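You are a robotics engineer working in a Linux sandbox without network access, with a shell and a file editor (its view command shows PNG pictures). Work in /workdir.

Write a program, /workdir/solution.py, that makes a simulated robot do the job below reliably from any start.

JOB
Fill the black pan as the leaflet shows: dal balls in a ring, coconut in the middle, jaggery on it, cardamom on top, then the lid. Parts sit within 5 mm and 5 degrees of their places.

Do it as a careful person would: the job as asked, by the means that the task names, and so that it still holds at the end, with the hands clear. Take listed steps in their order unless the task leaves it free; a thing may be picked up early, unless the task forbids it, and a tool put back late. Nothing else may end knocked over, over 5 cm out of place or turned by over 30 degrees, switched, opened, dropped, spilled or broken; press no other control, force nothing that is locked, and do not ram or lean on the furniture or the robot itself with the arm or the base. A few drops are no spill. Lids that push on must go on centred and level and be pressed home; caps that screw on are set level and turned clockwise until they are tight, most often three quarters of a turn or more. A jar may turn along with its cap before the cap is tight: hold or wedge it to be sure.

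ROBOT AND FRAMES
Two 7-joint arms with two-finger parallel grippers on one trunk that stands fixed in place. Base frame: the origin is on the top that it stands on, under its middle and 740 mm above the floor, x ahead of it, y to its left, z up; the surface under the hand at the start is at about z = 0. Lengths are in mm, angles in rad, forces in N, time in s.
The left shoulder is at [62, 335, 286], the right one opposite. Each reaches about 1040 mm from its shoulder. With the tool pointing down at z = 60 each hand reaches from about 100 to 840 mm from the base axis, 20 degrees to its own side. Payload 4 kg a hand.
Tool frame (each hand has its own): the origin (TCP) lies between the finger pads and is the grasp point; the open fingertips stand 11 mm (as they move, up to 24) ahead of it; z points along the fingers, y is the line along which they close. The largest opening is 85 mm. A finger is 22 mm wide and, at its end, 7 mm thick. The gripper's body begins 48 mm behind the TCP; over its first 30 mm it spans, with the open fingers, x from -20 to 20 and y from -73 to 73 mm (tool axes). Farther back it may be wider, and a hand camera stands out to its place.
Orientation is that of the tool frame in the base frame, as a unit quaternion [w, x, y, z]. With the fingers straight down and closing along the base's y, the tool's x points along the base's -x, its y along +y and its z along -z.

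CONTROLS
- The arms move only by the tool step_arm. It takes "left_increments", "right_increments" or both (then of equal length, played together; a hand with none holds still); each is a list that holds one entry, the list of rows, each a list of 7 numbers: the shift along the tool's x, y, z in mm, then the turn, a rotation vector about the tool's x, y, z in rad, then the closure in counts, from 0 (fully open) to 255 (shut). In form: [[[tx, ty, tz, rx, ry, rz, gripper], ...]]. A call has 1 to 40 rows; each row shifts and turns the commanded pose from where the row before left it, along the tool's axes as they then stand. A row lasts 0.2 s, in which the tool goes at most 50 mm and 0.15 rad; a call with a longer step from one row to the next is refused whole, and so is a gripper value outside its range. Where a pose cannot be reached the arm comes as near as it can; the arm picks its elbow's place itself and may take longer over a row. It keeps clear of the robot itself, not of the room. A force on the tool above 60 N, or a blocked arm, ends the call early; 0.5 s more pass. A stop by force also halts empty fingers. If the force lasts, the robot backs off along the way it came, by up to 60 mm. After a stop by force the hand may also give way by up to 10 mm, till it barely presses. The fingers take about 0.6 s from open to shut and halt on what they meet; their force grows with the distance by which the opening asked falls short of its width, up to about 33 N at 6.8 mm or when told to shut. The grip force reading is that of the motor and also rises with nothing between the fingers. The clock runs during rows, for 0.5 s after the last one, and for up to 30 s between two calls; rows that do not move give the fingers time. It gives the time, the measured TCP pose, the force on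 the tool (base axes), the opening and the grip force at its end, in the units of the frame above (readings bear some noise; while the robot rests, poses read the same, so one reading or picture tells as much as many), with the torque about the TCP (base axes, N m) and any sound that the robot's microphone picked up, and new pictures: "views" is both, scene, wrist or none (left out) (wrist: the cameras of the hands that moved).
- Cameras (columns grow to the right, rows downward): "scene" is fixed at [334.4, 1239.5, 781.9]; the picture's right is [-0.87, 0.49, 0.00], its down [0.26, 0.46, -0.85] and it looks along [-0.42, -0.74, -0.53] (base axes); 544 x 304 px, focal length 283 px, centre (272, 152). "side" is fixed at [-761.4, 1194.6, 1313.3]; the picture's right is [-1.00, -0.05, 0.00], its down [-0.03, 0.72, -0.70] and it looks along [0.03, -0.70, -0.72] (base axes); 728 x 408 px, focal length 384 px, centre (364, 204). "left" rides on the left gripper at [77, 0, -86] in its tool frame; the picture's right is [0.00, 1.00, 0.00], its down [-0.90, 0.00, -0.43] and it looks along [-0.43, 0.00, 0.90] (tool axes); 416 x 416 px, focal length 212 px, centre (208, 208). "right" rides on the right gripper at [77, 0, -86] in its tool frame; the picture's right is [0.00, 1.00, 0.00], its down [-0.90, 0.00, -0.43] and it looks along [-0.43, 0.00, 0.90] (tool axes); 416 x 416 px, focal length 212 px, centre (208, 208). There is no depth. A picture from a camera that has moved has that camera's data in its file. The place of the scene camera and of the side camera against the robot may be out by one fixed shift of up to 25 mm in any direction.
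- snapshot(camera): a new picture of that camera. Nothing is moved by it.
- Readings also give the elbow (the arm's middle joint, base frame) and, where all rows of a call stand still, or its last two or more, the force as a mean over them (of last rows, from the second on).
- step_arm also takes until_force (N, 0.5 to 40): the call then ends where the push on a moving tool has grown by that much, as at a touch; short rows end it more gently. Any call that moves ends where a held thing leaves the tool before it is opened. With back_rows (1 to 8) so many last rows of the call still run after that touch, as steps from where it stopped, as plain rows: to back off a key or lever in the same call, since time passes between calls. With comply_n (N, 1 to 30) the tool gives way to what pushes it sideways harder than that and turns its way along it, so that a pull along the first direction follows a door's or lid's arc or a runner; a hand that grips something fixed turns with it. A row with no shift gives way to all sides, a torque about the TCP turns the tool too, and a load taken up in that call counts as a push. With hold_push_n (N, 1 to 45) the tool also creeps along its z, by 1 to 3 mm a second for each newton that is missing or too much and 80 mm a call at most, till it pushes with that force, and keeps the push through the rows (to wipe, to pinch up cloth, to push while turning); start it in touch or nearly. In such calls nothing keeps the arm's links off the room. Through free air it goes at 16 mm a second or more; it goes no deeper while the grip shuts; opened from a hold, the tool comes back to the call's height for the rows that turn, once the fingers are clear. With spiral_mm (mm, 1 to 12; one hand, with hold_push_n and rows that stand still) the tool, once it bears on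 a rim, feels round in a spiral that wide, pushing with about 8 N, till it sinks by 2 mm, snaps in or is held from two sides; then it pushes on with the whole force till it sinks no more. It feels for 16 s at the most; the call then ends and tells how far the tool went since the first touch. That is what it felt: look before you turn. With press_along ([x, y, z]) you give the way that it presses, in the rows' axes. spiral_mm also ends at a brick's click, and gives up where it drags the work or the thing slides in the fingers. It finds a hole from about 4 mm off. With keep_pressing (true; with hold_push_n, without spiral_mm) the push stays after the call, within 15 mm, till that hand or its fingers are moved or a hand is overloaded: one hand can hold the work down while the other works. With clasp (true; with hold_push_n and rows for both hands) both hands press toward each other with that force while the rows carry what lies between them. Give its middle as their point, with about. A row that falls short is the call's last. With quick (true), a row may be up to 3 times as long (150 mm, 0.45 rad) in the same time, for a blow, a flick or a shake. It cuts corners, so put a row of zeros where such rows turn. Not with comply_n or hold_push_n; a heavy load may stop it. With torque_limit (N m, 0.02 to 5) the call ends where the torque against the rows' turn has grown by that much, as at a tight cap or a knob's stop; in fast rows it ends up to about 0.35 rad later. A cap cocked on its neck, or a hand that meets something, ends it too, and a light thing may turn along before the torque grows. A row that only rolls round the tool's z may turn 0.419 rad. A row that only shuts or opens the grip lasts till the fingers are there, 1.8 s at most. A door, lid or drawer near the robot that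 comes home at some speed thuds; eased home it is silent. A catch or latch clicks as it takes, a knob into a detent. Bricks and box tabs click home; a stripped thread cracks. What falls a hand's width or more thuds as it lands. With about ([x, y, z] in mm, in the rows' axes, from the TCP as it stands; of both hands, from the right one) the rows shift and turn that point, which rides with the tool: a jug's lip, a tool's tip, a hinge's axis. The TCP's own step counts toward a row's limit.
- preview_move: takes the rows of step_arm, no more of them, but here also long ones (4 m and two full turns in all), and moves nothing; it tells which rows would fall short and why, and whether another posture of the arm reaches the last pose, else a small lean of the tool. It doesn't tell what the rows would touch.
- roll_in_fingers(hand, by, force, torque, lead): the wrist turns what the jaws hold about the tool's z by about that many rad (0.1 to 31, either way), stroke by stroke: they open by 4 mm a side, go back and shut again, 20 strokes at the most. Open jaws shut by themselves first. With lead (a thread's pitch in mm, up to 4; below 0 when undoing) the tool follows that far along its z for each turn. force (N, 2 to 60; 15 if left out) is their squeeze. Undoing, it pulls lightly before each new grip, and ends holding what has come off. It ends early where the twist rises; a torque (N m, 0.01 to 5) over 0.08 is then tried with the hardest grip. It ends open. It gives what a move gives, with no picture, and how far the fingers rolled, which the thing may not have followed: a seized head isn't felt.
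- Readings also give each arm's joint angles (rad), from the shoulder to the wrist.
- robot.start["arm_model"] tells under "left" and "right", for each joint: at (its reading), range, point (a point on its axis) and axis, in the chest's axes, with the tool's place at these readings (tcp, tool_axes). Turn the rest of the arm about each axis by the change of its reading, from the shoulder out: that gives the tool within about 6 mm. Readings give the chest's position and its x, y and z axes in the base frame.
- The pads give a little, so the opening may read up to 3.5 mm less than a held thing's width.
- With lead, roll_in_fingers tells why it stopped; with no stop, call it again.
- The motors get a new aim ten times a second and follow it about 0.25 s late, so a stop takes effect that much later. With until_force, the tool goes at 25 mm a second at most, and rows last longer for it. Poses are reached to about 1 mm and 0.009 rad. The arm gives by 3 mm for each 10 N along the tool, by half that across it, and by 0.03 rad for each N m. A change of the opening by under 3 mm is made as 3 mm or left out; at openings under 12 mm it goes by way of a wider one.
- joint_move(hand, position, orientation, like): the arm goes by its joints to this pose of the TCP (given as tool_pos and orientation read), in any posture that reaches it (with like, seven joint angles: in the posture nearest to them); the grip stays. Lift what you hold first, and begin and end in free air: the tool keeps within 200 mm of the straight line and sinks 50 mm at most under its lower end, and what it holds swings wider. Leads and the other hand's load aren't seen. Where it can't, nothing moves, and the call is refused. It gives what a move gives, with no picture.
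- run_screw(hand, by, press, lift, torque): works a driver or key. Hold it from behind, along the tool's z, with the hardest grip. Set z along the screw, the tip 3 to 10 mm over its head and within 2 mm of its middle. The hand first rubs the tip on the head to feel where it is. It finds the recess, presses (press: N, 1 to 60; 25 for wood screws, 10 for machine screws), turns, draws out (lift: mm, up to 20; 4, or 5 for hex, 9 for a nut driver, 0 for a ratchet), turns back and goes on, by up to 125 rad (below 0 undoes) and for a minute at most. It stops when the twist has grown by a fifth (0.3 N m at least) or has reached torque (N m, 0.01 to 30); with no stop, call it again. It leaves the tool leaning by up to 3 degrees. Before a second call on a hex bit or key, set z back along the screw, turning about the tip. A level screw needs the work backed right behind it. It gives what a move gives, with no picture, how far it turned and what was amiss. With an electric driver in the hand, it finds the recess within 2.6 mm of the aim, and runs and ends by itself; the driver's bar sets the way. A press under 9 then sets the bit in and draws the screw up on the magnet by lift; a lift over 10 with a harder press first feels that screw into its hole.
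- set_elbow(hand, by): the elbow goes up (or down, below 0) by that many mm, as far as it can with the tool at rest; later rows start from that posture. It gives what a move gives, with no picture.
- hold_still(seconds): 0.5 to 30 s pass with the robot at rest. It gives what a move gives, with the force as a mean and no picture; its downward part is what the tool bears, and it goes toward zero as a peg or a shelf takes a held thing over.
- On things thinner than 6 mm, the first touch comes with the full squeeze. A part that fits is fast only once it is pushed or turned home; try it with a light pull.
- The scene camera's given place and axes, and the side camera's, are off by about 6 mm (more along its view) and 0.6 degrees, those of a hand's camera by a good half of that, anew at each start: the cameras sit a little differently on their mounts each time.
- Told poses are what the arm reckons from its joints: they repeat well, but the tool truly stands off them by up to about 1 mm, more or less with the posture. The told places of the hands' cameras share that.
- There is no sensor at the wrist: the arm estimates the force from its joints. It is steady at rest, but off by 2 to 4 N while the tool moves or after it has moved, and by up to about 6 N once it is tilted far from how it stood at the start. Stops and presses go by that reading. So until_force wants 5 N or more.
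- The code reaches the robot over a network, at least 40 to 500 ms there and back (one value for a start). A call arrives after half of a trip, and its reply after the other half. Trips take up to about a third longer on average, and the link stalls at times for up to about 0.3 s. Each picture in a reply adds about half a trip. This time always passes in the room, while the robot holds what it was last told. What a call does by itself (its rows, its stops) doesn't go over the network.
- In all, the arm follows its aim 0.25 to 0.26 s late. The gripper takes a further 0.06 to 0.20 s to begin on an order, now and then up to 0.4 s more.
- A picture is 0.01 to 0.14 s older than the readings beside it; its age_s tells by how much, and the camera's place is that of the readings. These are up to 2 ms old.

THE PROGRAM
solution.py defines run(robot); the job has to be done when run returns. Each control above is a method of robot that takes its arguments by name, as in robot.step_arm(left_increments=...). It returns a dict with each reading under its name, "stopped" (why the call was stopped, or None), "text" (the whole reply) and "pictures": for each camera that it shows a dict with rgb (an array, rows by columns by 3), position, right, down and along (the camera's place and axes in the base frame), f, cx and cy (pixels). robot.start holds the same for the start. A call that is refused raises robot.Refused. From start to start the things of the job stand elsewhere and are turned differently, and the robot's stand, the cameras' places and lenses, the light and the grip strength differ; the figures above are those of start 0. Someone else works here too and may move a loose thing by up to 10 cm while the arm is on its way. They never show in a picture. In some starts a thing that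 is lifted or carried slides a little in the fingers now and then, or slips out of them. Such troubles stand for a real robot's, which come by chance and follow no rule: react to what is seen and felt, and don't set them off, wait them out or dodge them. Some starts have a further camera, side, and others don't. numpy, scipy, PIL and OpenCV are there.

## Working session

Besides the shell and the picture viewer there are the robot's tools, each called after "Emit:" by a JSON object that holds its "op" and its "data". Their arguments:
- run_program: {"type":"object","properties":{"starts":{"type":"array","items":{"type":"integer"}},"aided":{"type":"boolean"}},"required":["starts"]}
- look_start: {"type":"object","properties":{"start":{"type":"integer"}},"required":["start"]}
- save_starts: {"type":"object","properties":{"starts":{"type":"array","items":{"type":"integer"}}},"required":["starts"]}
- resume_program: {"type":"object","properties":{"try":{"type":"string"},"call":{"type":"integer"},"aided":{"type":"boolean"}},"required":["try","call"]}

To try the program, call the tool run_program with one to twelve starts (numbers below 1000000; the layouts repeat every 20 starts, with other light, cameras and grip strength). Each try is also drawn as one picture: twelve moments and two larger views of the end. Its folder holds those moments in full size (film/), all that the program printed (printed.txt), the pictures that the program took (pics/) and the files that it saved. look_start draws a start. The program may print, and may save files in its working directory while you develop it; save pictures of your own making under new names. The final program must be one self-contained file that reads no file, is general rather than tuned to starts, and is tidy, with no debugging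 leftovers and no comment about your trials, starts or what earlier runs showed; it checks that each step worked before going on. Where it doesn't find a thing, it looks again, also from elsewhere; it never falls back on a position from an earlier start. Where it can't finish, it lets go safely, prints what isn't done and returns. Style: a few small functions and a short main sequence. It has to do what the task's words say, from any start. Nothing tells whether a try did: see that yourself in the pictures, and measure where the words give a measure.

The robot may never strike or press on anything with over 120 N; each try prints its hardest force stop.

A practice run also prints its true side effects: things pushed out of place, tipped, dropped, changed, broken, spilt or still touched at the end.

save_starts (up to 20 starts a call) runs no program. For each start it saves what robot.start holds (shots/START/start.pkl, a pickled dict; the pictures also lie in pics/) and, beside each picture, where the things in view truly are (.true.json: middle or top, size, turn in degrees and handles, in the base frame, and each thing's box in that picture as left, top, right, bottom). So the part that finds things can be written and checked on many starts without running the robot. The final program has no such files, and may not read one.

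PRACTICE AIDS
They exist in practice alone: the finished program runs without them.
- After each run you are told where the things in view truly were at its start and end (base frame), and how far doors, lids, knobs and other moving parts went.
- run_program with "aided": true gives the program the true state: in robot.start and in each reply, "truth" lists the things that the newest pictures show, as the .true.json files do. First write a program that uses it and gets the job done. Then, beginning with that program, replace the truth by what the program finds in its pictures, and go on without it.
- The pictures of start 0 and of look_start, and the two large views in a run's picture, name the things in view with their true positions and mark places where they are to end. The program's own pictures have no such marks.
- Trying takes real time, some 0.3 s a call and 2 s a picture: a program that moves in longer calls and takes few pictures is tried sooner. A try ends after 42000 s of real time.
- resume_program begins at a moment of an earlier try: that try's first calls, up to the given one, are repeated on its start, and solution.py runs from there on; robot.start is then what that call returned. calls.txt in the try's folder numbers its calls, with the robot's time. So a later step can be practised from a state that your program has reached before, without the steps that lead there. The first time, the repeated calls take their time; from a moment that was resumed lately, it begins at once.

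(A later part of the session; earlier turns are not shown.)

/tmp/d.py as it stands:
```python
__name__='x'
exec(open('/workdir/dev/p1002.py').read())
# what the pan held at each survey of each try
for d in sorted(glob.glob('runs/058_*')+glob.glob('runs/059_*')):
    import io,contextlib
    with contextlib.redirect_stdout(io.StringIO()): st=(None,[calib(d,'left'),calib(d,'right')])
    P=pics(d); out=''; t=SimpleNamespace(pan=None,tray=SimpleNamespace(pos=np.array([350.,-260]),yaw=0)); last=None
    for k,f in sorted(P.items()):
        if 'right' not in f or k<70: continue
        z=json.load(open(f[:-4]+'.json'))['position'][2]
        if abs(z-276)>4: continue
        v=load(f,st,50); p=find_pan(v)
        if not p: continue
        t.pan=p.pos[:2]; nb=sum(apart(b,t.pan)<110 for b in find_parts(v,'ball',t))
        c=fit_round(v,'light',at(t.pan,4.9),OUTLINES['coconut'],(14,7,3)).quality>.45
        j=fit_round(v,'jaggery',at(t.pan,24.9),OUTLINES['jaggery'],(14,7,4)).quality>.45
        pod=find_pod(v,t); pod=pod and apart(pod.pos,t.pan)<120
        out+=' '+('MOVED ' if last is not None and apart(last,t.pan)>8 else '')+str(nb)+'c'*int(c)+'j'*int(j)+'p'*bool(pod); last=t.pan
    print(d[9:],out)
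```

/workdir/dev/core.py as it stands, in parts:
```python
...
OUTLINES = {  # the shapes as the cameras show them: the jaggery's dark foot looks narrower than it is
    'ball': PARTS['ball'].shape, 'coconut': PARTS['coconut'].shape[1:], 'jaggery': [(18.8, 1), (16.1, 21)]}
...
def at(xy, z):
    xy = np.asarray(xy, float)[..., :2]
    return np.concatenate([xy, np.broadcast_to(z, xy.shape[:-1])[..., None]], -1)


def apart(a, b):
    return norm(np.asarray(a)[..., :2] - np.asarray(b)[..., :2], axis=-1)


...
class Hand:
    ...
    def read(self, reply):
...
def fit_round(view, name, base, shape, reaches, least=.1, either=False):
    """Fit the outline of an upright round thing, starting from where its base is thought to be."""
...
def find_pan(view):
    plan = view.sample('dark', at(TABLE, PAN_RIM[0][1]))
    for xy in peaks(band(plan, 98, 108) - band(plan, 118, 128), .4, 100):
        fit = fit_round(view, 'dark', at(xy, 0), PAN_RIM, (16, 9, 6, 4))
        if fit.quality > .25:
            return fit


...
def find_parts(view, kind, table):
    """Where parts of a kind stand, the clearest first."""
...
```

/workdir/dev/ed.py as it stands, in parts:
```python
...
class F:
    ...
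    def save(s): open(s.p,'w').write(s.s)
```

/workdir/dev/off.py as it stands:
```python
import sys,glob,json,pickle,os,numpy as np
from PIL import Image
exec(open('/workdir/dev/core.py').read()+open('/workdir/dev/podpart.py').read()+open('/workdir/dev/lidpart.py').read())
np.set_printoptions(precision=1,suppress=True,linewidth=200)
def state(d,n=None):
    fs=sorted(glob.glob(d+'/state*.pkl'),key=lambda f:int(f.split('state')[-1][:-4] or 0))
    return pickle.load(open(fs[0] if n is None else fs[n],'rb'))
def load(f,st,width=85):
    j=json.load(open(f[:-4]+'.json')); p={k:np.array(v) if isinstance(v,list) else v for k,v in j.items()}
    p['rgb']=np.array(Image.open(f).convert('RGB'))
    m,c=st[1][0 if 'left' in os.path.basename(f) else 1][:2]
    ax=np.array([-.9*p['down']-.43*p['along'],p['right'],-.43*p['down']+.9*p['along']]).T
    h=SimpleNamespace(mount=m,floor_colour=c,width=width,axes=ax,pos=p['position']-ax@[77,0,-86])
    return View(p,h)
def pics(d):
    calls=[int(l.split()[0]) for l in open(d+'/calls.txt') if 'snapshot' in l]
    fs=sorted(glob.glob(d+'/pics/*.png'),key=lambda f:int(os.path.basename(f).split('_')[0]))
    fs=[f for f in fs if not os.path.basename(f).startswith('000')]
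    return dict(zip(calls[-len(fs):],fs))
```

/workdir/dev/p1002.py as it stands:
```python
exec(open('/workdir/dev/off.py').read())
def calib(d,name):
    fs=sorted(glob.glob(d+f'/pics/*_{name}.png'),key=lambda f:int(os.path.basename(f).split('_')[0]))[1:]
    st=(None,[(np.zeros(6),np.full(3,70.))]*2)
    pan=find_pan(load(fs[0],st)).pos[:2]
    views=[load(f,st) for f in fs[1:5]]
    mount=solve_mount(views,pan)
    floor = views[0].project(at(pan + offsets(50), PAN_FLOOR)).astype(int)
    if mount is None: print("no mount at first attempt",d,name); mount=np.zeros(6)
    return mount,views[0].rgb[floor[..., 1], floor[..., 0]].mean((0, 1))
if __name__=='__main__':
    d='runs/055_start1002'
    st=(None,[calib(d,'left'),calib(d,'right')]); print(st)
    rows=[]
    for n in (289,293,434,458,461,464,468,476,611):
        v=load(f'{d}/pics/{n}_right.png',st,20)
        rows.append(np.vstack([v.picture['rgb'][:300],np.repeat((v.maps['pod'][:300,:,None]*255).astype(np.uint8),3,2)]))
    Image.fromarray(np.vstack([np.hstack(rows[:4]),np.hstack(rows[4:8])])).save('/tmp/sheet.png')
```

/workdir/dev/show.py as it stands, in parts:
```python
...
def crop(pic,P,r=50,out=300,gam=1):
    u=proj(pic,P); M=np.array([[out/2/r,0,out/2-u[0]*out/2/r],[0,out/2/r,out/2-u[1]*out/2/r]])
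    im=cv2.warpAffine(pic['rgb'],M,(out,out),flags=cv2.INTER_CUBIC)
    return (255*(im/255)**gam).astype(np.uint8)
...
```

Emit:
{"op": "run_program", "data": {"starts": [4001,4003,4005,4007,4009,4011,4013,4015,4017,4019]}}

```text
start 4001: the program ran to its end; ended at 785 s after 355 calls; force stops 0; side effects: none; picture: runs/060_start4001/film.png
truly, at the start (base frame, mm): black puran pan middle [405.0, 175.0, 25.0], turned -90.0 degrees; dal ball middle [283.0, -60.0, 21.0], turned 90.0 degrees; dal ball middle [283.0, -135.0, 21.0], turned 140.0 degrees; dal ball middle [358.0, -60.0, 21.0], turned -170.0 degrees; dal ball middle [358.0, -135.0, 21.0], turned -120.0 degrees; dal ball middle [433.0, -60.0, 21.0], turned -70.0 degrees; dal ball middle [433.0, -135.0, 21.0], turned -20.0 degrees; coconut cake middle [423.0, -235.0, 14.0], turned 90.0 degrees; jaggery block middle [336.0, -212.0, 15.0], turned 90.0 degrees; large cardamom middle [475.0, -248.0, 16.0], turned 98.0 degrees; glass lid middle [359.0, 431.0, 34.0], turned -90.0 degrees; puran leaflet middle [645.0, 11.0, 133.0], turned -90.0 degrees; ingredient tray middle [358.0, -160.0, 9.0], turned -90.0 degrees; orange t-shirt middle [377.0, -468.0, 36.0], its own corners (two of the hem, then the upper outer ends) [[373.0, -389.0, 5.0], [381.0, -461.0, 5.0], [279.0, -517.0, 5.0], [454.0, -413.0, 5.0]], the middle of its top edge [355.0, -552.0, 9.0], 21% lying open; washing basket middle [368.0, -465.0, 40.0], turned -180.0 degrees
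truly, at the end (base frame, mm): black puran pan middle [405.0, 175.0, 25.0], turned -90.0 degrees; dal ball middle [430.0, 176.0, 22.0], turned 125.0 degrees; dal ball middle [309.0, 106.0, 22.0], turned -170.0 degrees; dal ball middle [369.0, 211.0, 22.0], turned 158.0 degrees; dal ball middle [369.0, 71.0, 22.0], turned -170.0 degrees; dal ball middle [309.0, 176.0, 22.0], turned -103.0 degrees; dal ball middle [430.0, 107.0, 22.0], turned -17.0 degrees; coconut cake middle [369.0, 142.0, 15.0], turned 142.0 degrees; jaggery block middle [370.0, 142.0, 36.0], turned 125.0 degrees; glass lid middle [369.0, 139.0, 76.0], turned -90.0 degrees; orange t-shirt middle [377.0, -468.0, 36.0], its own corners (two of the hem, then the upper outer ends) [[373.0, -389.0, 5.0], [381.0, -461.0, 5.0], [279.0, -517.0, 5.0], [454.0, -413.0, 5.0]], the middle of its top edge [355.0, -552.0, 9.0], 21% lying open; washing basket middle [368.0, -465.0, 40.0], turned -180.0 degrees; red napkin middle [393.0, 679.0, 15.0], its own corners [[360.0, 650.0, 1.0], [303.0, 709.0, 7.0], [362.0, 740.0, 3.0], [485.0, 583.0, 1.0]], 33% lying open; ingredient tray middle [359.0, -160.0, 9.0], turned -90.0 degrees

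start 4003: the program ran to its end; ended at 575 s after 339 calls; force stops 0; side effects: none; picture: runs/060_start4003/film.png
truly, at the start (base frame, mm): black puran pan middle [403.0, 67.0, 25.0], turned -92.0 degrees; dal ball middle [280.0, -162.0, 21.0], turned 90.0 degrees; dal ball middle [280.0, -237.0, 21.0], turned 140.0 degrees; dal ball middle [355.0, -162.0, 21.0], turned -170.0 degrees; dal ball middle [355.0, -237.0, 21.0], turned -120.0 degrees; dal ball middle [430.0, -161.0, 21.0], turned -70.0 degrees; dal ball middle [430.0, -236.0, 21.0], turned -20.0 degrees; coconut cake middle [421.0, -336.0, 14.0], turned 90.0 degrees; jaggery block middle [334.0, -314.0, 15.0], turned 90.0 degrees; large cardamom middle [318.0, -393.0, 8.0], turned -108.0 degrees; glass lid middle [366.0, 323.0, 34.0], turned -92.0 degrees; puran leaflet middle [637.0, -105.0, 133.0], turned -92.0 degrees; orange t-shirt middle [378.0, -568.0, 36.0], its own corners (two of the hem, then the upper outer ends) [[373.0, -489.0, 5.0], [381.0, -561.0, 5.0], [279.0, -617.0, 5.0], [454.0, -513.0, 5.0]], the middle of its top edge [355.0, -652.0, 9.0], 21% lying open; washing basket middle [368.0, -565.0, 40.0], turned -180.0 degrees; ingredient tray middle [356.0, -262.0, 9.0], turned -90.0 degrees
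truly, at the end (base frame, mm): black puran pan middle [403.0, 67.0, 25.0], turned -92.0 degrees; dal ball middle [307.0, 70.0, 22.0], turned 61.0 degrees; dal ball middle [425.0, -2.0, 22.0], turned 150.0 degrees; dal ball middle [368.0, 101.0, 22.0], turned 145.0 degrees; dal ball middle [365.0, -36.0, 22.0], turned -164.0 degrees; dal ball middle [427.0, 68.0, 22.0], turned -47.0 degrees; dal ball middle [306.0, 0.0, 22.0], turned 38.0 degrees; coconut cake middle [366.0, 33.0, 15.0], turned 130.0 degrees; jaggery block middle [368.0, 33.0, 36.0], turned 138.0 degrees; glass lid middle [368.0, 31.0, 76.0], turned -91.0 degrees; orange t-shirt middle [378.0, -568.0, 36.0], its own corners (two of the hem, then the upper outer ends) [[373.0, -489.0, 5.0], [381.0, -561.0, 5.0], [279.0, -617.0, 5.0], [454.0, -513.0, 5.0]], the middle of its top edge [355.0, -652.0, 9.0], 21% lying open; washing basket middle [368.0, -565.0, 40.0], turned -180.0 degrees; red napkin middle [393.0, 579.0, 15.0], its own corners [[360.0, 550.0, 1.0], [303.0, 609.0, 7.0], [362.0, 640.0, 3.0], [485.0, 483.0, 1.0]], 33% lying open; ingredient tray middle [356.0, -262.0, 9.0], turned -90.0 degrees

start 4005: the program ran to its end; ended at 657 s after 392 calls; force stops 0; side effects: none; picture: runs/060_start4005/film.png
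truly, at the start (base frame, mm): black puran pan middle [408.0, 79.0, 25.0], turned -91.0 degrees; dal ball middle [275.0, -176.0, 21.0], turned 94.0 degrees; dal ball middle [279.0, -251.0, 21.0], turned 144.0 degrees; dal ball middle [349.0, -172.0, 21.0], turned -166.0 degrees; dal ball middle [354.0, -246.0, 21.0], turned -116.0 degrees; dal ball middle [424.0, -167.0, 21.0], turned -66.0 degrees; dal ball middle [429.0, -242.0, 21.0], turned -16.0 degrees; coconut cake middle [425.0, -342.0, 14.0], turned 94.0 degrees; jaggery block middle [337.0, -325.0, 15.0], turned 94.0 degrees; large cardamom middle [286.0, -313.0, 8.0], turned -144.0 degrees; glass lid middle [366.0, 335.0, 34.0], turned -91.0 degrees; puran leaflet middle [646.0, -88.0, 133.0], turned -91.0 degrees; ingredient tray middle [356.0, -271.0, 9.0], turned -86.0 degrees; orange t-shirt middle [378.0, -568.0, 36.0], its own corners (two of the hem, then the upper outer ends) [[373.0, -489.0, 5.0], [381.0, -561.0, 5.0], [279.0, -617.0, 5.0], [454.0, -513.0, 5.0]], the middle of its top edge [355.0, -652.0, 9.0], 21% lying open; washing basket middle [368.0, -565.0, 40.0], turned -180.0 degrees
truly, at the end (base frame, mm): black puran pan middle [408.0, 79.0, 25.0], turned -91.0 degrees; dal ball middle [313.0, 81.0, 22.0], turned 66.0 degrees; dal ball middle [430.0, 9.0, 22.0], turned 137.0 degrees; dal ball middle [373.0, 113.0, 22.0], turned 150.0 degrees; dal ball middle [372.0, -26.0, 22.0], turned -157.0 degrees; dal ball middle [433.0, 78.0, 22.0], turned -42.0 degrees; dal ball middle [313.0, 10.0, 22.0], turned 35.0 degrees; coconut cake middle [374.0, 43.0, 15.0], turned 176.0 degrees; jaggery block middle [371.0, 44.0, 36.0], turned 143.0 degrees; glass lid middle [375.0, 42.0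, 76.0], turned -90.0 degrees; orange t-shirt middle [378.0, -568.0, 36.0], its own corners (two of the hem, then the upper outer ends) [[373.0, -489.0, 5.0], [381.0, -561.0, 5.0], [279.0, -617.0, 5.0], [454.0, -513.0, 5.0]], the middle of its top edge [355.0, -652.0, 9.0], 21% lying open; washing basket middle [368.0, -565.0, 40.0], turned -180.0 degrees; red napkin middle [393.0, 579.0, 15.0], its own corners [[360.0, 550.0, 1.0], [303.0, 609.0, 7.0], [362.0, 640.0, 3.0], [485.0, 483.0, 1.0]], 33% lying open; ingredient tray middle [356.0, -271.0, 9.0], turned -86.0 degrees

start 4007: the program ran to its end; ended at 793 s after 430 calls; force stops 0; side effects: none; picture: runs/060_start4007/film.png
truly, at the start (base frame, mm): black puran pan middle [403.0, 100.0, 25.0], turned -89.0 degrees; dal ball middle [283.0, -160.0, 21.0], turned 90.0 degrees; dal ball middle [283.0, -235.0, 21.0], turned 140.0 degrees; dal ball middle [358.0, -160.0, 21.0], turned -170.0 degrees; dal ball middle [358.0, -235.0, 21.0], turned -120.0 degrees; dal ball middle [433.0, -160.0, 21.0], turned -70.0 degrees; dal ball middle [433.0, -235.0, 21.0], turned -20.0 degrees; coconut cake middle [423.0, -335.0, 14.0], turned 90.0 degrees; jaggery block middle [336.0, -312.0, 15.0], turned 90.0 degrees; large cardamom middle [304.0, -389.0, 8.0], turned 127.0 degrees; glass lid middle [354.0, 355.0, 34.0], turned -89.0 degrees; puran leaflet middle [645.0, -61.0, 133.0], turned -89.0 degrees; ingredient tray middle [358.0, -260.0, 9.0], turned -90.0 degrees; orange t-shirt middle [378.0, -568.0, 36.0], its own corners (two of the hem, then the upper outer ends) [[373.0, -489.0, 5.0], [381.0, -561.0, 5.0], [279.0, -617.0, 5.0], [454.0, -513.0, 5.0]], the middle of its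 top edge [355.0, -652.0, 9.0], 21% lying open; washing basket middle [368.0, -565.0, 40.0], turned -180.0 degrees
truly, at the end (base frame, mm): black puran pan middle [403.0, 100.0, 25.0], turned -89.0 degrees; dal ball middle [428.0, 99.0, 22.0], turned 112.0 degrees; dal ball middle [307.0, 30.0, 22.0], turned -158.0 degrees; dal ball middle [368.0, 134.0, 22.0], turned 147.0 degrees; dal ball middle [369.0, -3.0, 22.0], turned -161.0 degrees; dal ball middle [307.0, 99.0, 22.0], turned -90.0 degrees; dal ball middle [428.0, 31.0, 22.0], turned -21.0 degrees; coconut cake middle [367.0, 65.0, 15.0], turned 102.0 degrees; jaggery block middle [368.0, 64.0, 36.0], turned 139.0 degrees; glass lid middle [367.0, 66.0, 76.0], turned -87.0 degrees; orange t-shirt middle [378.0, -568.0, 36.0], its own corners (two of the hem, then the upper outer ends) [[373.0, -489.0, 5.0], [381.0, -561.0, 5.0], [279.0, -617.0, 5.0], [454.0, -513.0, 5.0]], the middle of its top edge [355.0, -652.0, 9.0], 21% lying open; washing basket middle [368.0, -565.0, 40.0], turned -180.0 degrees; red napkin middle [393.0, 579.0, 15.0], its own corners [[360.0, 550.0, 1.0], [303.0, 609.0, 7.0], [362.0, 640.0, 3.0], [485.0, 483.0, 1.0]], 33% lying open; ingredient tray middle [357.0, -261.0, 9.0], turned -90.0 degrees

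start 4009: the program ran to its end; ended at 737 s after 369 calls; force stops 0; side effects: none; picture: runs/060_start4009/film.png
truly, at the start (base frame, mm): black puran pan middle [407.0, 41.0, 25.0], turned -94.0 degrees; dal ball middle [284.0, -212.0, 21.0], turned 85.0 degrees; dal ball middle [277.0, -286.0, 21.0], turned 135.0 degrees; dal ball middle [358.0, -218.0, 21.0], turned -175.0 degrees; dal ball middle [352.0, -293.0, 21.0], turned -125.0 degrees; dal ball middle [433.0, -225.0, 21.0], turned -75.0 degrees; dal ball middle [426.0, -300.0, 21.0], turned -25.0 degrees; coconut cake middle [408.0, -398.0, 14.0], turned 85.0 degrees; jaggery block middle [323.0, -368.0, 15.0], turned 85.0 degrees; large cardamom middle [357.0, -446.0, 8.0], turned 86.0 degrees; glass lid middle [381.0, 299.0, 34.0], turned -94.0 degrees; ingredient tray middle [349.0, -318.0, 9.0], turned -95.0 degrees; puran leaflet middle [634.0, -141.0, 133.0], turned -94.0 degrees; orange t-shirt middle [378.0, -618.0, 36.0], its own corners (two of the hem, then the upper outer ends) [[373.0, -539.0, 5.0], [381.0, -611.0, 5.0], [279.0, -667.0, 5.0], [454.0, -563.0, 5.0]], the middle of its top edge [355.0, -702.0, 9.0], 21% lying open; washing basket middle [368.0, -615.0, 40.0], turned -180.0 degrees
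truly, at the end (base frame, mm): black puran pan middle [407.0, 41.0, 25.0], turned -94.0 degrees; dal ball middle [431.0, 37.0, 22.0], turned 112.0 degrees; dal ball middle [307.0, -22.0, 22.0], turned 155.0 degrees; dal ball middle [376.0, 77.0, 22.0], turned 147.0 degrees; dal ball middle [364.0, -60.0, 22.0], turned -161.0 degrees; dal ball middle [313.0, 47.0, 22.0], turned -92.0 degrees; dal ball middle [427.0, -30.0, 22.0], turned -30.0 degrees; coconut cake middle [369.0, 9.0, 15.0], turned 175.0 degrees; jaggery block middle [369.0, 9.0, 36.0], turned 141.0 degrees; glass lid middle [370.0, 6.0, 76.0], turned -94.0 degrees; orange t-shirt middle [378.0, -618.0, 36.0], its own corners (two of the hem, then the upper outer ends) [[373.0, -539.0, 5.0], [381.0, -611.0, 5.0], [279.0, -667.0, 5.0], [454.0, -563.0, 5.0]], the middle of its top edge [355.0, -702.0, 9.0], 21% lying open; washing basket middle [368.0, -615.0, 40.0], turned -180.0 degrees; red napkin middle [393.0, 529.0, 15.0], its own corners [[360.0, 500.0, 1.0], [303.0, 559.0, 7.0], [362.0, 590.0, 3.0], [485.0, 433.0, 1.0]], 33% lying open; ingredient tray middle [350.0, -318.0, 9.0], turned -95.0 degrees

start 4011: the program ran to its end; ended at 985 s after 474 calls; force stops 0; side effects: none; picture: runs/060_start4011/film.png
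truly, at the start (base frame, mm): black puran pan middle [356.0, 151.0, 25.0], turned -93.0 degrees; dal ball middle [214.0, -114.0, 21.0], turned 96.0 degrees; dal ball middle [222.0, -189.0, 21.0], turned 146.0 degrees; dal ball middle [289.0, -107.0, 21.0], turned -164.0 degrees; dal ball middle [297.0, -181.0, 21.0], turned -114.0 degrees; dal ball middle [364.0, -99.0, 21.0], turned -64.0 degrees; dal ball middle [371.0, -174.0, 21.0], turned -14.0 degrees; coconut cake middle [371.0, -274.0, 14.0], turned 96.0 degrees; jaggery block middle [282.0, -260.0, 15.0], turned 96.0 degrees; large cardamom middle [400.0, -322.0, 8.0], turned 94.0 degrees; glass lid middle [323.0, 408.0, 34.0], turned -93.0 degrees; puran leaflet middle [588.0, -24.0, 133.0], turned -93.0 degrees; ingredient tray middle [299.0, -206.0, 9.0], turned -84.0 degrees; orange t-shirt middle [328.0, -518.0, 36.0], its own corners (two of the hem, then the upper outer ends) [[323.0, -439.0, 5.0], [331.0, -511.0, 5.0], [229.0, -567.0, 5.0], [404.0, -463.0, 5.0]], the middle of its top edge [305.0, -602.0, 9.0], 21% lying open; washing basket middle [318.0, -515.0, 40.0], turned -180.0 degrees
truly, at the end (base frame, mm): black puran pan middle [356.0, 151.0, 25.0], turned -93.0 degrees; dal ball middle [261.0, 155.0, 22.0], turned 59.0 degrees; dal ball middle [317.0, 49.0, 22.0], turned 40.0 degrees; dal ball middle [323.0, 187.0, 22.0], turned 155.0 degrees; dal ball middle [375.0, 82.0, 22.0], turned -103.0 degrees; dal ball middle [381.0, 150.0, 22.0], turned -35.0 degrees; dal ball middle [256.0, 86.0, 22.0], turned 44.0 degrees; coconut cake middle [318.0, 117.0, 15.0], turned 133.0 degrees; jaggery block middle [318.0, 119.0, 36.0], turned -121.0 degrees; glass lid middle [322.0, 116.0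, 76.0], turned -93.0 degrees; orange t-shirt middle [328.0, -518.0, 36.0], its own corners (two of the hem, then the upper outer ends) [[323.0, -439.0, 5.0], [331.0, -511.0, 5.0], [229.0, -567.0, 5.0], [404.0, -463.0, 5.0]], the middle of its top edge [305.0, -602.0, 9.0], 21% lying open; washing basket middle [318.0, -515.0, 40.0], turned -180.0 degrees; red napkin middle [343.0, 629.0, 15.0], its own corners [[310.0, 600.0, 1.0], [253.0, 659.0, 7.0], [312.0, 690.0, 3.0], [435.0, 533.0, 1.0]], 33% lying open; ingredient tray middle [299.0, -206.0, 9.0], turned -84.0 degrees
truly, parts that move: poli box lid turns from 90 (shut) to 0 (open) degrees: 0 at the start, 0 to 0 on the way, 0 at the end; poli box left back ear turns from 90 (shut) to 0 (open) degrees: 0 at the start, 0 to 0 on the way, 0 at the end; poli box left lid wing turns from 90 (shut) to 0 (open) degrees: 0 at the start, 0 to 0 on the way, 0 at the end; poli box left side turns from 90 (shut) to 0 (open) degrees: 0 at the start, 0 to 0 on the way, 0 at the end

start 4013: the program ran to its end; ended at 677 s after 369 calls; force stops 0; side effects: none; picture: runs/060_start4013/film.png
truly, at the start (base frame, mm): black puran pan middle [408.0, -7.0, 25.0], turned -92.0 degrees; dal ball middle [283.0, -260.0, 21.0], turned 90.0 degrees; dal ball middle [283.0, -335.0, 21.0], turned 140.0 degrees; dal ball middle [358.0, -260.0, 21.0], turned -170.0 degrees; dal ball middle [358.0, -335.0, 21.0], turned -120.0 degrees; dal ball middle [433.0, -260.0, 21.0], turned -70.0 degrees; dal ball middle [433.0, -335.0, 21.0], turned -20.0 degrees; coconut cake middle [423.0, -435.0, 14.0], turned 90.0 degrees; jaggery block middle [336.0, -412.0, 15.0], turned 90.0 degrees; large cardamom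 middle [250.0, -525.0, 4.0], turned 100.0 degrees; glass lid middle [373.0, 250.0, 34.0], turned -92.0 degrees; puran leaflet middle [641.0, -181.0, 133.0], turned -92.0 degrees; ingredient tray middle [358.0, -360.0, 9.0], turned -90.0 degrees; orange t-shirt middle [378.0, -668.0, 36.0], its own corners (two of the hem, then the upper outer ends) [[373.0, -589.0, 5.0], [381.0, -661.0, 5.0], [279.0, -717.0, 5.0], [454.0, -613.0, 5.0]], the middle of its top edge [355.0, -752.0, 9.0], 21% lying open; washing basket middle [368.0, -665.0, 40.0], turned -180.0 degrees
truly, at the end (base frame, mm): black puran pan middle [408.0, -7.0, 25.0], turned -92.0 degrees; dal ball middle [434.0, -7.0, 22.0], turned -26.0 degrees; dal ball middle [430.0, -75.0, 22.0], turned 137.0 degrees; dal ball middle [374.0, 29.0, 22.0], turned 156.0 degrees; dal ball middle [312.0, -71.0, 22.0], turned -33.0 degrees; dal ball middle [314.0, -3.0, 22.0], turned -58.0 degrees; dal ball middle [369.0, -107.0, 22.0], turned -84.0 degrees; coconut cake middle [371.0, -39.0, 15.0], turned 179.0 degrees; jaggery block middle [373.0, -40.0, 36.0], turned 149.0 degrees; glass lid middle [371.0, -40.0, 76.0], turned -92.0 degrees; orange t-shirt middle [378.0, -668.0, 36.0], its own corners (two of the hem, then the upper outer ends) [[373.0, -589.0, 5.0], [381.0, -661.0, 5.0], [279.0, -717.0, 5.0], [454.0, -613.0, 5.0]], the middle of its top edge [355.0, -752.0, 9.0], 21% lying open; washing basket middle [368.0, -665.0, 40.0], turned -180.0 degrees; red napkin middle [393.0, 479.0, 15.0], its own corners [[360.0, 450.0, 1.0], [303.0, 509.0, 7.0], [362.0, 540.0, 3.0], [485.0, 383.0, 1.0]], 33% lying open; ingredient tray middle [358.0, -360.0, 9.0], turned -90.0 degrees

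start 4015: the program ran to its end; ended at 667 s after 361 calls; force stops 0; side effects: none; picture: runs/060_start4015/film.png
truly, at the start (base frame, mm): black puran pan middle [404.0, 90.0, 25.0], turned -91.0 degrees; dal ball middle [283.0, -160.0, 21.0], turned 90.0 degrees; dal ball middle [283.0, -235.0, 21.0], turned 140.0 degrees; dal ball middle [358.0, -160.0, 21.0], turned -170.0 degrees; dal ball middle [358.0, -235.0, 21.0], turned -120.0 degrees; dal ball middle [433.0, -160.0, 21.0], turned -70.0 degrees; dal ball middle [433.0, -235.0, 21.0], turned -20.0 degrees; coconut cake middle [423.0, -335.0, 14.0], turned 90.0 degrees; jaggery block middle [336.0, -312.0, 15.0], turned 90.0 degrees; large cardamom middle [341.0, -385.0, 8.0], turned 83.0 degrees; glass lid middle [364.0, 346.0, 34.0], turned -91.0 degrees; puran leaflet middle [641.0, -79.0, 133.0], turned -91.0 degrees; ingredient tray middle [358.0, -260.0, 9.0], turned -90.0 degrees; orange t-shirt middle [378.0, -568.0, 36.0], its own corners (two of the hem, then the upper outer ends) [[373.0, -489.0, 5.0], [381.0, -561.0, 5.0], [279.0, -617.0, 5.0], [454.0, -513.0, 5.0]], the middle of its top edge [355.0, -652.0, 9.0], 21% lying open; washing basket middle [368.0, -565.0, 40.0], turned -180.0 degrees
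truly, at the end (base frame, mm): black puran pan middle [404.0, 90.0, 25.0], turned -91.0 degrees; dal ball middle [427.0, 89.0, 22.0], turned 111.0 degrees; dal ball middle [307.0, 23.0, 22.0], turned -158.0 degrees; dal ball middle [369.0, 124.0, 22.0], turned 146.0 degrees; dal ball middle [426.0, 19.0, 22.0], turned -115.0 degrees; dal ball middle [309.0, 92.0, 22.0], turned -94.0 degrees; dal ball middle [365.0, -12.0, 22.0], turned 44.0 degrees; coconut cake middle [367.0, 55.0, 15.0], turned 132.0 degrees; jaggery block middle [368.0, 56.0, 36.0], turned 138.0 degrees; glass lid middle [370.0, 55.0, 76.0], turned -90.0 degrees; orange t-shirt middle [378.0, -568.0, 36.0], its own corners (two of the hem, then the upper outer ends) [[373.0, -489.0, 5.0], [381.0, -561.0, 5.0], [279.0, -617.0, 5.0], [454.0, -513.0, 5.0]], the middle of its top edge [355.0, -652.0, 9.0], 21% lying open; washing basket middle [368.0, -565.0, 40.0], turned -180.0 degrees; red napkin middle [393.0, 579.0, 15.0], its own corners [[360.0, 550.0, 1.0], [303.0, 609.0, 7.0], [362.0, 640.0, 3.0], [485.0, 483.0, 1.0]], 33% lying open; ingredient tray middle [359.0, -257.0, 9.0], turned -90.0 degrees

start 4017: the program ran to its end; ended at 691 s after 373 calls; force stops 0; side effects: none; picture: runs/060_start4017/film.png
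truly, at the start (base frame, mm): black puran pan middle [402.0, 123.0, 25.0], turned -93.0 degrees; dal ball middle [283.0, -110.0, 21.0], turned 90.0 degrees; dal ball middle [283.0, -185.0, 21.0], turned 140.0 degrees; dal ball middle [358.0, -110.0, 21.0], turned -170.0 degrees; dal ball middle [358.0, -185.0, 21.0], turned -120.0 degrees; dal ball middle [433.0, -110.0, 21.0], turned -70.0 degrees; dal ball middle [433.0, -185.0, 21.0], turned -20.0 degrees; coconut cake middle [423.0, -285.0, 14.0], turned 90.0 degrees; jaggery block middle [336.0, -262.0, 15.0], turned 90.0 degrees; large cardamom middle [273.0, -250.0, 8.0], turned -100.0 degrees; glass lid middle [371.0, 380.0, 34.0], turned -93.0 degrees; ingredient tray middle [358.0, -210.0, 9.0], turned -90.0 degrees; orange t-shirt middle [378.0, -518.0, 36.0], its own corners (two of the hem, then the upper outer ends) [[373.0, -439.0, 5.0], [381.0, -511.0, 5.0], [279.0, -567.0, 5.0], [454.0, -463.0, 5.0]], the middle of its top edge [355.0, -602.0, 9.0], 21% lying open; puran leaflet middle [633.0, -54.0, 133.0], turned -93.0 degrees; washing basket middle [368.0, -515.0, 40.0], turned -180.0 degrees
truly, at the end (base frame, mm): black puran pan middle [402.0, 123.0, 25.0], turned -93.0 degrees; dal ball middle [427.0, 121.0, 22.0], turned 117.0 degrees; dal ball middle [363.0, 24.0, 22.0], turned 47.0 degrees; dal ball middle [306.0, 129.0, 22.0], turned -145.0 degrees; dal ball middle [424.0, 54.0, 22.0], turned -88.0 degrees; dal ball middle [370.0, 161.0, 22.0], turned -123.0 degrees; dal ball middle [303.0, 57.0, 22.0], turned 46.0 degrees; coconut cake middle [365.0, 93.0, 15.0], turned 76.0 degrees; jaggery block middle [366.0, 91.0, 36.0], turned 130.0 degrees; glass lid middle [367.0, 90.0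, 76.0], turned -93.0 degrees; orange t-shirt middle [378.0, -518.0, 36.0], its own corners (two of the hem, then the upper outer ends) [[373.0, -439.0, 5.0], [381.0, -511.0, 5.0], [279.0, -567.0, 5.0], [454.0, -463.0, 5.0]], the middle of its top edge [355.0, -602.0, 9.0], 21% lying open; washing basket middle [368.0, -515.0, 40.0], turned -180.0 degrees; red napkin middle [393.0, 629.0, 15.0], its own corners [[360.0, 600.0, 1.0], [303.0, 659.0, 7.0], [362.0, 690.0, 3.0], [485.0, 533.0, 1.0]], 33% lying open; ingredient tray middle [358.0, -210.0, 9.0], turned -90.0 degrees

start 4019: the program ran to its end; ended at 591 s after 338 calls; force stops 0; side effects: none; picture: runs/060_start4019/film.png
truly, at the start (base frame, mm): black puran pan middle [403.0, 85.0, 25.0], turned -90.0 degrees; dal ball middle [278.0, -155.0, 21.0], turned 92.0 degrees; dal ball middle [281.0, -230.0, 21.0], turned 142.0 degrees; dal ball middle [353.0, -152.0, 21.0], turned -168.0 degrees; dal ball middle [356.0, -227.0, 21.0], turned -118.0 degrees; dal ball middle [428.0, -149.0, 21.0], turned -68.0 degrees; dal ball middle [430.0, -224.0, 21.0], turned -18.0 degrees; coconut cake middle [424.0, -325.0, 14.0], turned 92.0 degrees; jaggery block middle [337.0, -305.0, 15.0], turned 92.0 degrees; large cardamom middle [452.0, -374.0, 8.0], turned -176.0 degrees; glass lid middle [358.0, 340.0, 34.0], turned -90.0 degrees; ingredient tray middle [357.0, -252.0, 9.0], turned -88.0 degrees; puran leaflet middle [643.0, -80.0, 133.0], turned -90.0 degrees; orange t-shirt middle [378.0, -568.0, 36.0], its own corners (two of the hem, then the upper outer ends) [[373.0, -489.0, 5.0], [381.0, -561.0, 5.0], [279.0, -617.0, 5.0], [454.0, -513.0, 5.0]], the middle of its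 top edge [355.0, -652.0, 9.0], 21% lying open; washing basket middle [368.0, -565.0, 40.0], turned -180.0 degrees
truly, at the end (base frame, mm): black puran pan middle [403.0, 85.0, 25.0], turned -90.0 degrees; dal ball middle [307.0, 85.0, 22.0], turned 63.0 degrees; dal ball middle [427.0, 16.0, 22.0], turned 141.0 degrees; dal ball middle [367.0, 118.0, 22.0], turned 147.0 degrees; dal ball middle [367.0, -21.0, 22.0], turned -162.0 degrees; dal ball middle [427.0, 86.0, 22.0], turned -45.0 degrees; dal ball middle [307.0, 14.0, 22.0], turned 39.0 degrees; coconut cake middle [367.0, 51.0, 15.0], turned 82.0 degrees; jaggery block middle [366.0, 49.0, 36.0], turned 139.0 degrees; glass lid middle [368.0, 48.0, 76.0], turned -90.0 degrees; orange t-shirt middle [378.0, -568.0, 36.0], its own corners (two of the hem, then the upper outer ends) [[373.0, -489.0, 5.0], [381.0, -561.0, 5.0], [279.0, -617.0, 5.0], [454.0, -513.0, 5.0]], the middle of its top edge [355.0, -652.0, 9.0], 21% lying open; washing basket middle [368.0, -565.0, 40.0], turned -180.0 degrees; red napkin middle [393.0, 579.0, 15.0], its own corners [[360.0, 550.0, 1.0], [303.0, 609.0, 7.0], [362.0, 640.0, 3.0], [485.0, 483.0, 1.0]], 33% lying open; ingredient tray middle [356.0, -252.0, 9.0], turned -88.0 degrees
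```

```bash
cd /workdir && python3 - <<'EOF'
s=open('/tmp/c2.py').read()
i=s.index('END={'); j=s.index('cols=[]')
new='''END={4001:((405,175,-90),[(430,176),(309,106),(369,211),(369,71),(309,176),(430,107)],(369,142),(370,142),(369,139)),
4003:((403,67,-92),[(307,70),(425,-2),(368,101),(365,-36),(427,68),(306,0)],(366,33),(368,33),(368,31)),
4005:((408,79,-91),[(313,81),(430,9),(373,113),(372,-26),(433,78),(313,10)],(374,43),(371,44),(375,42)),
4007:((403,100,-89),[(428,99),(307,30),(368,134),(369,-3),(307,99),(428,31)],(367,65),(368,64),(367,66)),
4009:((407,41,-94),[(431,37),(307,-22),(376,77),(364,-60),(313,47),(427,-30)],(369,9),(369,9),(370,6)),
4011:((356,151,-93),[(261,155),(317,49),(323,187),(375,82),(381,150),(256,86)],(318,117),(318,119),(322,116)),
4013:((408,-7,-92),[(434,-7),(430,-75),(374,29),(312,-71),(314,-3),(369,-107)],(371,-39),(373,-40),(371,-40)),
4015:((404,90,-91),[(427,89),(307,23),(369,124),(426,19),(309,92),(365,-12)],(367,55),(368,56),(370,55)),
4017:((402,123,-93),[(427,121),(363,24),(306,129),(424,54),(370,161),(303,57)],(365,93),(366,91),(367,90)),
4019:((403,85,-90),[(307,85),(427,16),(367,118),(367,-21),(427,86),(307,14)],(367,51),(366,49),(368,48))}
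'''
open('/tmp/c3.py','w').write((s[:i]+new+s[j:]).replace('059_','060_'))
EOF
python3 /tmp/c3.py; sed "s/glob.glob('runs\/058_\*')+glob.glob('runs\/059_\*')/glob.glob('runs\/060_*')/" /tmp/d.py > /tmp/d3.py; python3 /tmp/d3.py; wc -c runs/060_*/printed.txt; grep -il "thud\|left the tool\|leaves the tool\|slip" runs/060_*/* 2>/dev/null; ls runs/060_start4001
```

```text
4001 balls max 2.2 coconut 2.2 jaggery 2.0 lid 1.4 pod 3.1 mm 0.2 deg
4003 balls max 2.5 coconut 0.8 jaggery 1.2 lid 2.5 pod 1.9 mm 0.7 deg
4005 balls max 1.8 coconut 2.3 jaggery 1.5 lid 3.7 pod 2.9 mm 0.4 deg
4007 balls max 2.7 coconut 1.7 jaggery 0.7 lid 2.3 pod 0.7 mm 0.1 deg
4009 balls max 1.9 coconut 0.8 jaggery 0.8 lid 2.6 pod 0.8 mm -0.7 deg
4011 balls max 2.7 coconut 1.5 jaggery 1.7 lid 3.4 pod 1.2 mm -0.0 deg
4013 balls max 2.7 coconut 1.9 jaggery 1.4 lid 1.1 pod 3.5 mm 0.4 deg
4015 balls max 2.6 coconut 1.5 jaggery 0.6 lid 1.7 pod 3.0 mm -0.6 deg
4017 balls max 3.3 coconut 3.1 jaggery 1.4 lid 1.8 pod 4.0 mm 0.4 deg
4019 balls max 2.2 coconut 1.4 jaggery 2.2 lid 2.0 pod 1.7 mm 0.6 deg
start4001  1 2 3 4 5 6 6c 6cj 6cj 6cjp
start4003  1 2 3 4 5 6 6c 6cj 6cj 6cjp
start4005  1 2 3 4 5 6 6c 6cj 6cj 6cjp 6cjp
start4007  1 2 3 4 5 6 6c 6cj 6cj 6cj 6cj 6cjp
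start4009  1 2 3 4 5 6 6c 6cj 6cj 6cjp
start4011  1 2 3 4 4 5 6 6c 6c 6cj 6cjp
start4013  1 2 3 4 5 6 6c 6c 6cj 6cj 6cjp
start4015  1 2 3 4 4 5 6 6c 6cj 6cjp
start4017  1 2 3 4 4 5 6 6c 6cj 6cj 6cjp
start4019  1 2 3 4 5 6 6c 6cj 6cjp
0 runs/060_start4001/printed.txt
0 runs/060_start4003/printed.txt
0 runs/060_start4005/printed.txt
0 runs/060_start4007/printed.txt
0 runs/060_start4009/printed.txt
0 runs/060_start4011/printed.txt
0 runs/060_start4013/printed.txt
0 runs/060_start4015/printed.txt
0 runs/060_start4017/printed.txt
0 runs/060_start4019/printed.txt
0 total
runs/060_start4001/solution.py
runs/060_start4003/solution.py
runs/060_start4005/solution.py
runs/060_start4007/solution.py
runs/060_start4009/solution.py
runs/060_start4011/solution.py
runs/060_start4013/solution.py
runs/060_start4015/solution.py
runs/060_start4017/solution.py
runs/060_start4019/solution.py
calls.txt
film
film.png
pics
printed.txt
solution.py
```

View /tmp/sheet.png

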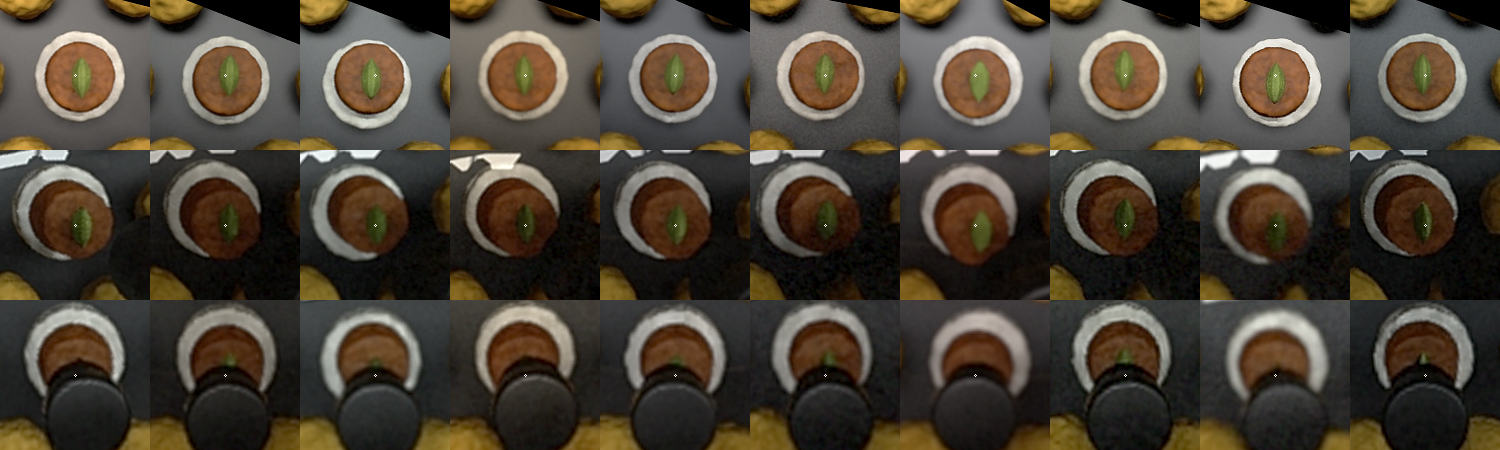

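View /workdir/runs/060_start4011/film.png

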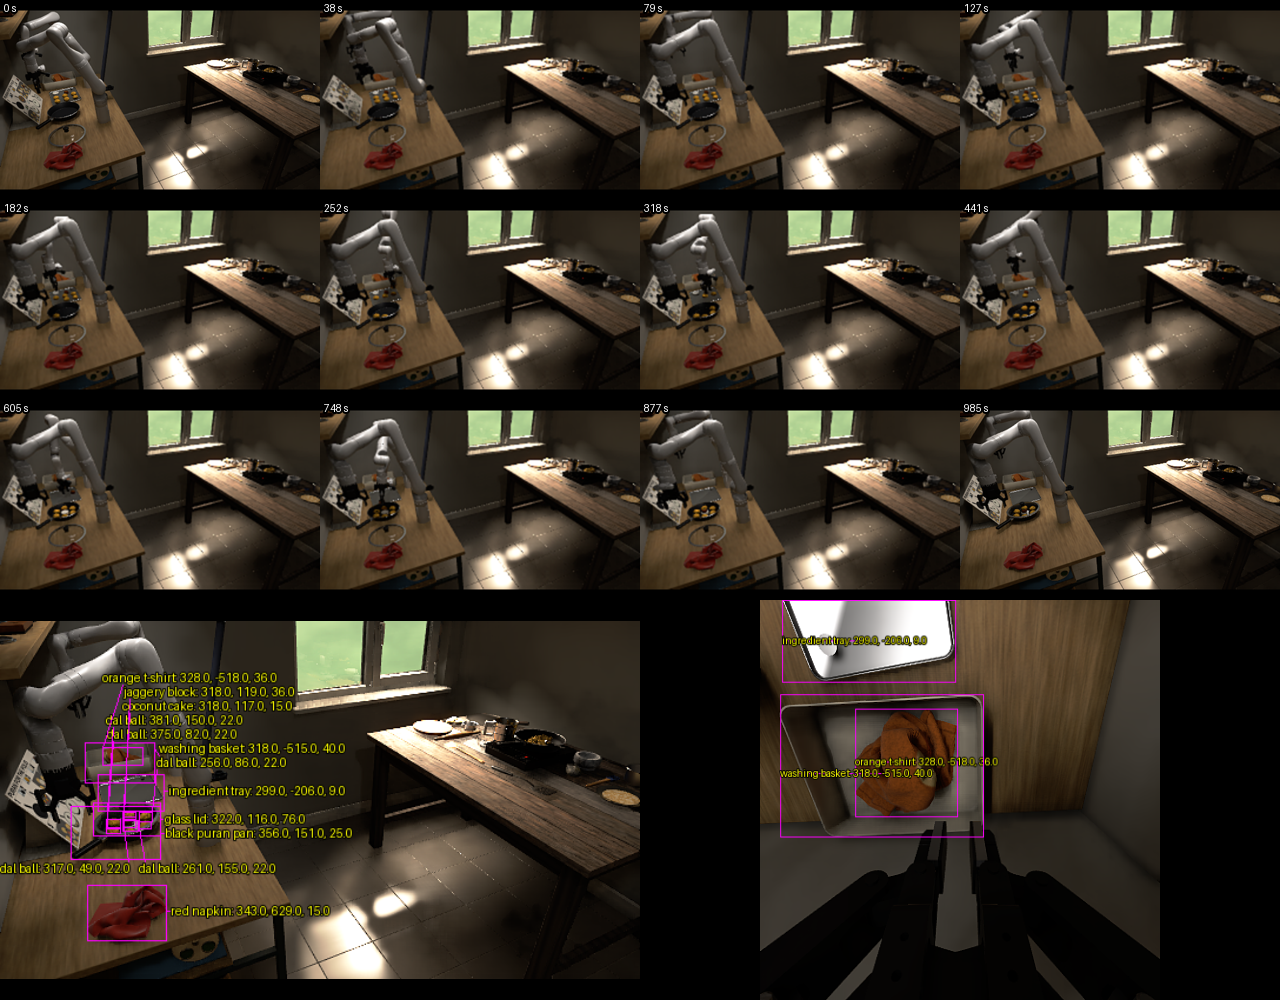

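```bash
cd /workdir && cat dev/sheet.py; head -5 runs/060_start4011/calls.txt | cut -c1-250; cat > /tmp/e.py <<'EOF'
__name__='x'
exec(open('/workdir/dev/p1002.py').read())
import io,contextlib
for n in (4011,4013,4015,4017):
    d=f'runs/060_start{n}'
    with contextlib.redirect_stdout(io.StringIO()): st=(None,[calib(d,'left'),calib(d,'right')])
    P=pics(d); out=''; t=SimpleNamespace(pan=None,tray=SimpleNamespace(pos=np.array([350.,-260]),yaw=0))
    for k,f in sorted(P.items()):
        if 'right' not in f or k<70: continue
        z=json.load(open(f[:-4]+'.json'))['position'][2]
        if abs(z-276)>4: continue
        v=load(f,st,50); p=find_pan(v)
        if not p: continue
        t.pan=p.pos[:2]; nb=sum(apart(b,t.pan)<110 for b in find_parts(v,'ball',t))
        c=fit_round(v,'light',at(t.pan,4.9),OUTLINES['coconut'],(14,7,3)).quality>.45
        j=fit_round(v,'jaggery',at(t.pan,24.9),OUTLINES['jaggery'],(14,7,4)).quality>.45
        out+=f' {k}:'+str(nb)+'c'*int(c)+'j'*int(j)
    print(n,out)
EOF
python3 /tmp/e.py
```

```text
import sys,glob,os
from PIL import Image,ImageDraw
d,a,b=sys.argv[1],int(sys.argv[2]),int(sys.argv[3]); sz=int(sys.argv[4]) if len(sys.argv)>4 else 260
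fs=sorted(glob.glob(d+'/pics/*.png'),key=lambda f:int(os.path.basename(f).split('_')[0]))
fs=[f for f in fs if a<=int(os.path.basename(f).split('_')[0])<=b]
c=min(len(fs),1560//sz); r=(len(fs)+c-1)//c; h=int(sz*.78)
S=Image.new('RGB',(c*sz,r*h))
for i,f in enumerate(fs):
    im=Image.open(f).convert('RGB').crop((0,0,416,325)).resize((sz,h),Image.LANCZOS)
    ImageDraw.Draw(im).text((3,3),os.path.basename(f),fill=(0,255,255))
    S.paste(im,((i%c)*sz,(i//c)*h))
S.save('/tmp/sheet.png')
1 1.2 s set_elbow
2 2.6 s step_arm
3 4.8 s set_elbow
4 6.0 s step_arm
5 7.8 s set_elbow
4011  84:1 109:2 133:3 157:4 187:4 213:5 255:6 279:6c 316:6c 374:6cj 422:6cj
4013  78:1 105:2 127:3 154:4 177:5 201:6 222:6c 238:6c 264:6cj 292:6cj 332:6cj
4015  84:1 109:2 135:3 165:4 175:4 205:5 229:6 258:6c 280:6cj 324:6cj
4017  80:1 105:2 128:3 151:4 161:4 187:5 211:6 234:6c 262:6cj 296:6cj 337:6cj
```

```bash
cd /workdir && cat > /tmp/f.py <<'EOF'
__name__='x'
exec(open('/workdir/dev/off.py').read())
from PIL import ImageDraw
rows=[]
for n,a,b in ((4011,157,187),(4011,213,255),(4011,279,316),(4011,316,374),(4013,222,238),(4015,165,175),(4017,151,161)):
    P=pics(f'runs/060_start{n}'); ims=[]
    for k in sorted(P):
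        if a<k<=b:
            im=Image.open(P[k]).convert('RGB').crop((40,0,376,300)).resize((190,170),Image.LANCZOS)
            im=Image.fromarray((255*(np.array(im)/255.)**.75).astype(np.uint8))
            ImageDraw.Draw(im).text((3,3),f'{n} {k}',fill=(0,255,255)); ims.append(np.array(im))
    print(n,a,b,len(ims))
    if len(ims)>9: ims=ims[:5]+ims[-4:]
    ims+=[np.zeros((170,190,3),np.uint8)]*(9-len(ims)); rows.append(np.hstack(ims))
Image.fromarray(np.vstack(rows)).save('/tmp/sheet.png')
EOF
python3 /tmp/f.py
```

```text
4011 157 187 3
4011 213 255 8
4011 279 316 3
4011 316 374 8
4013 222 238 3
4015 165 175 3
4017 151 161 3
```

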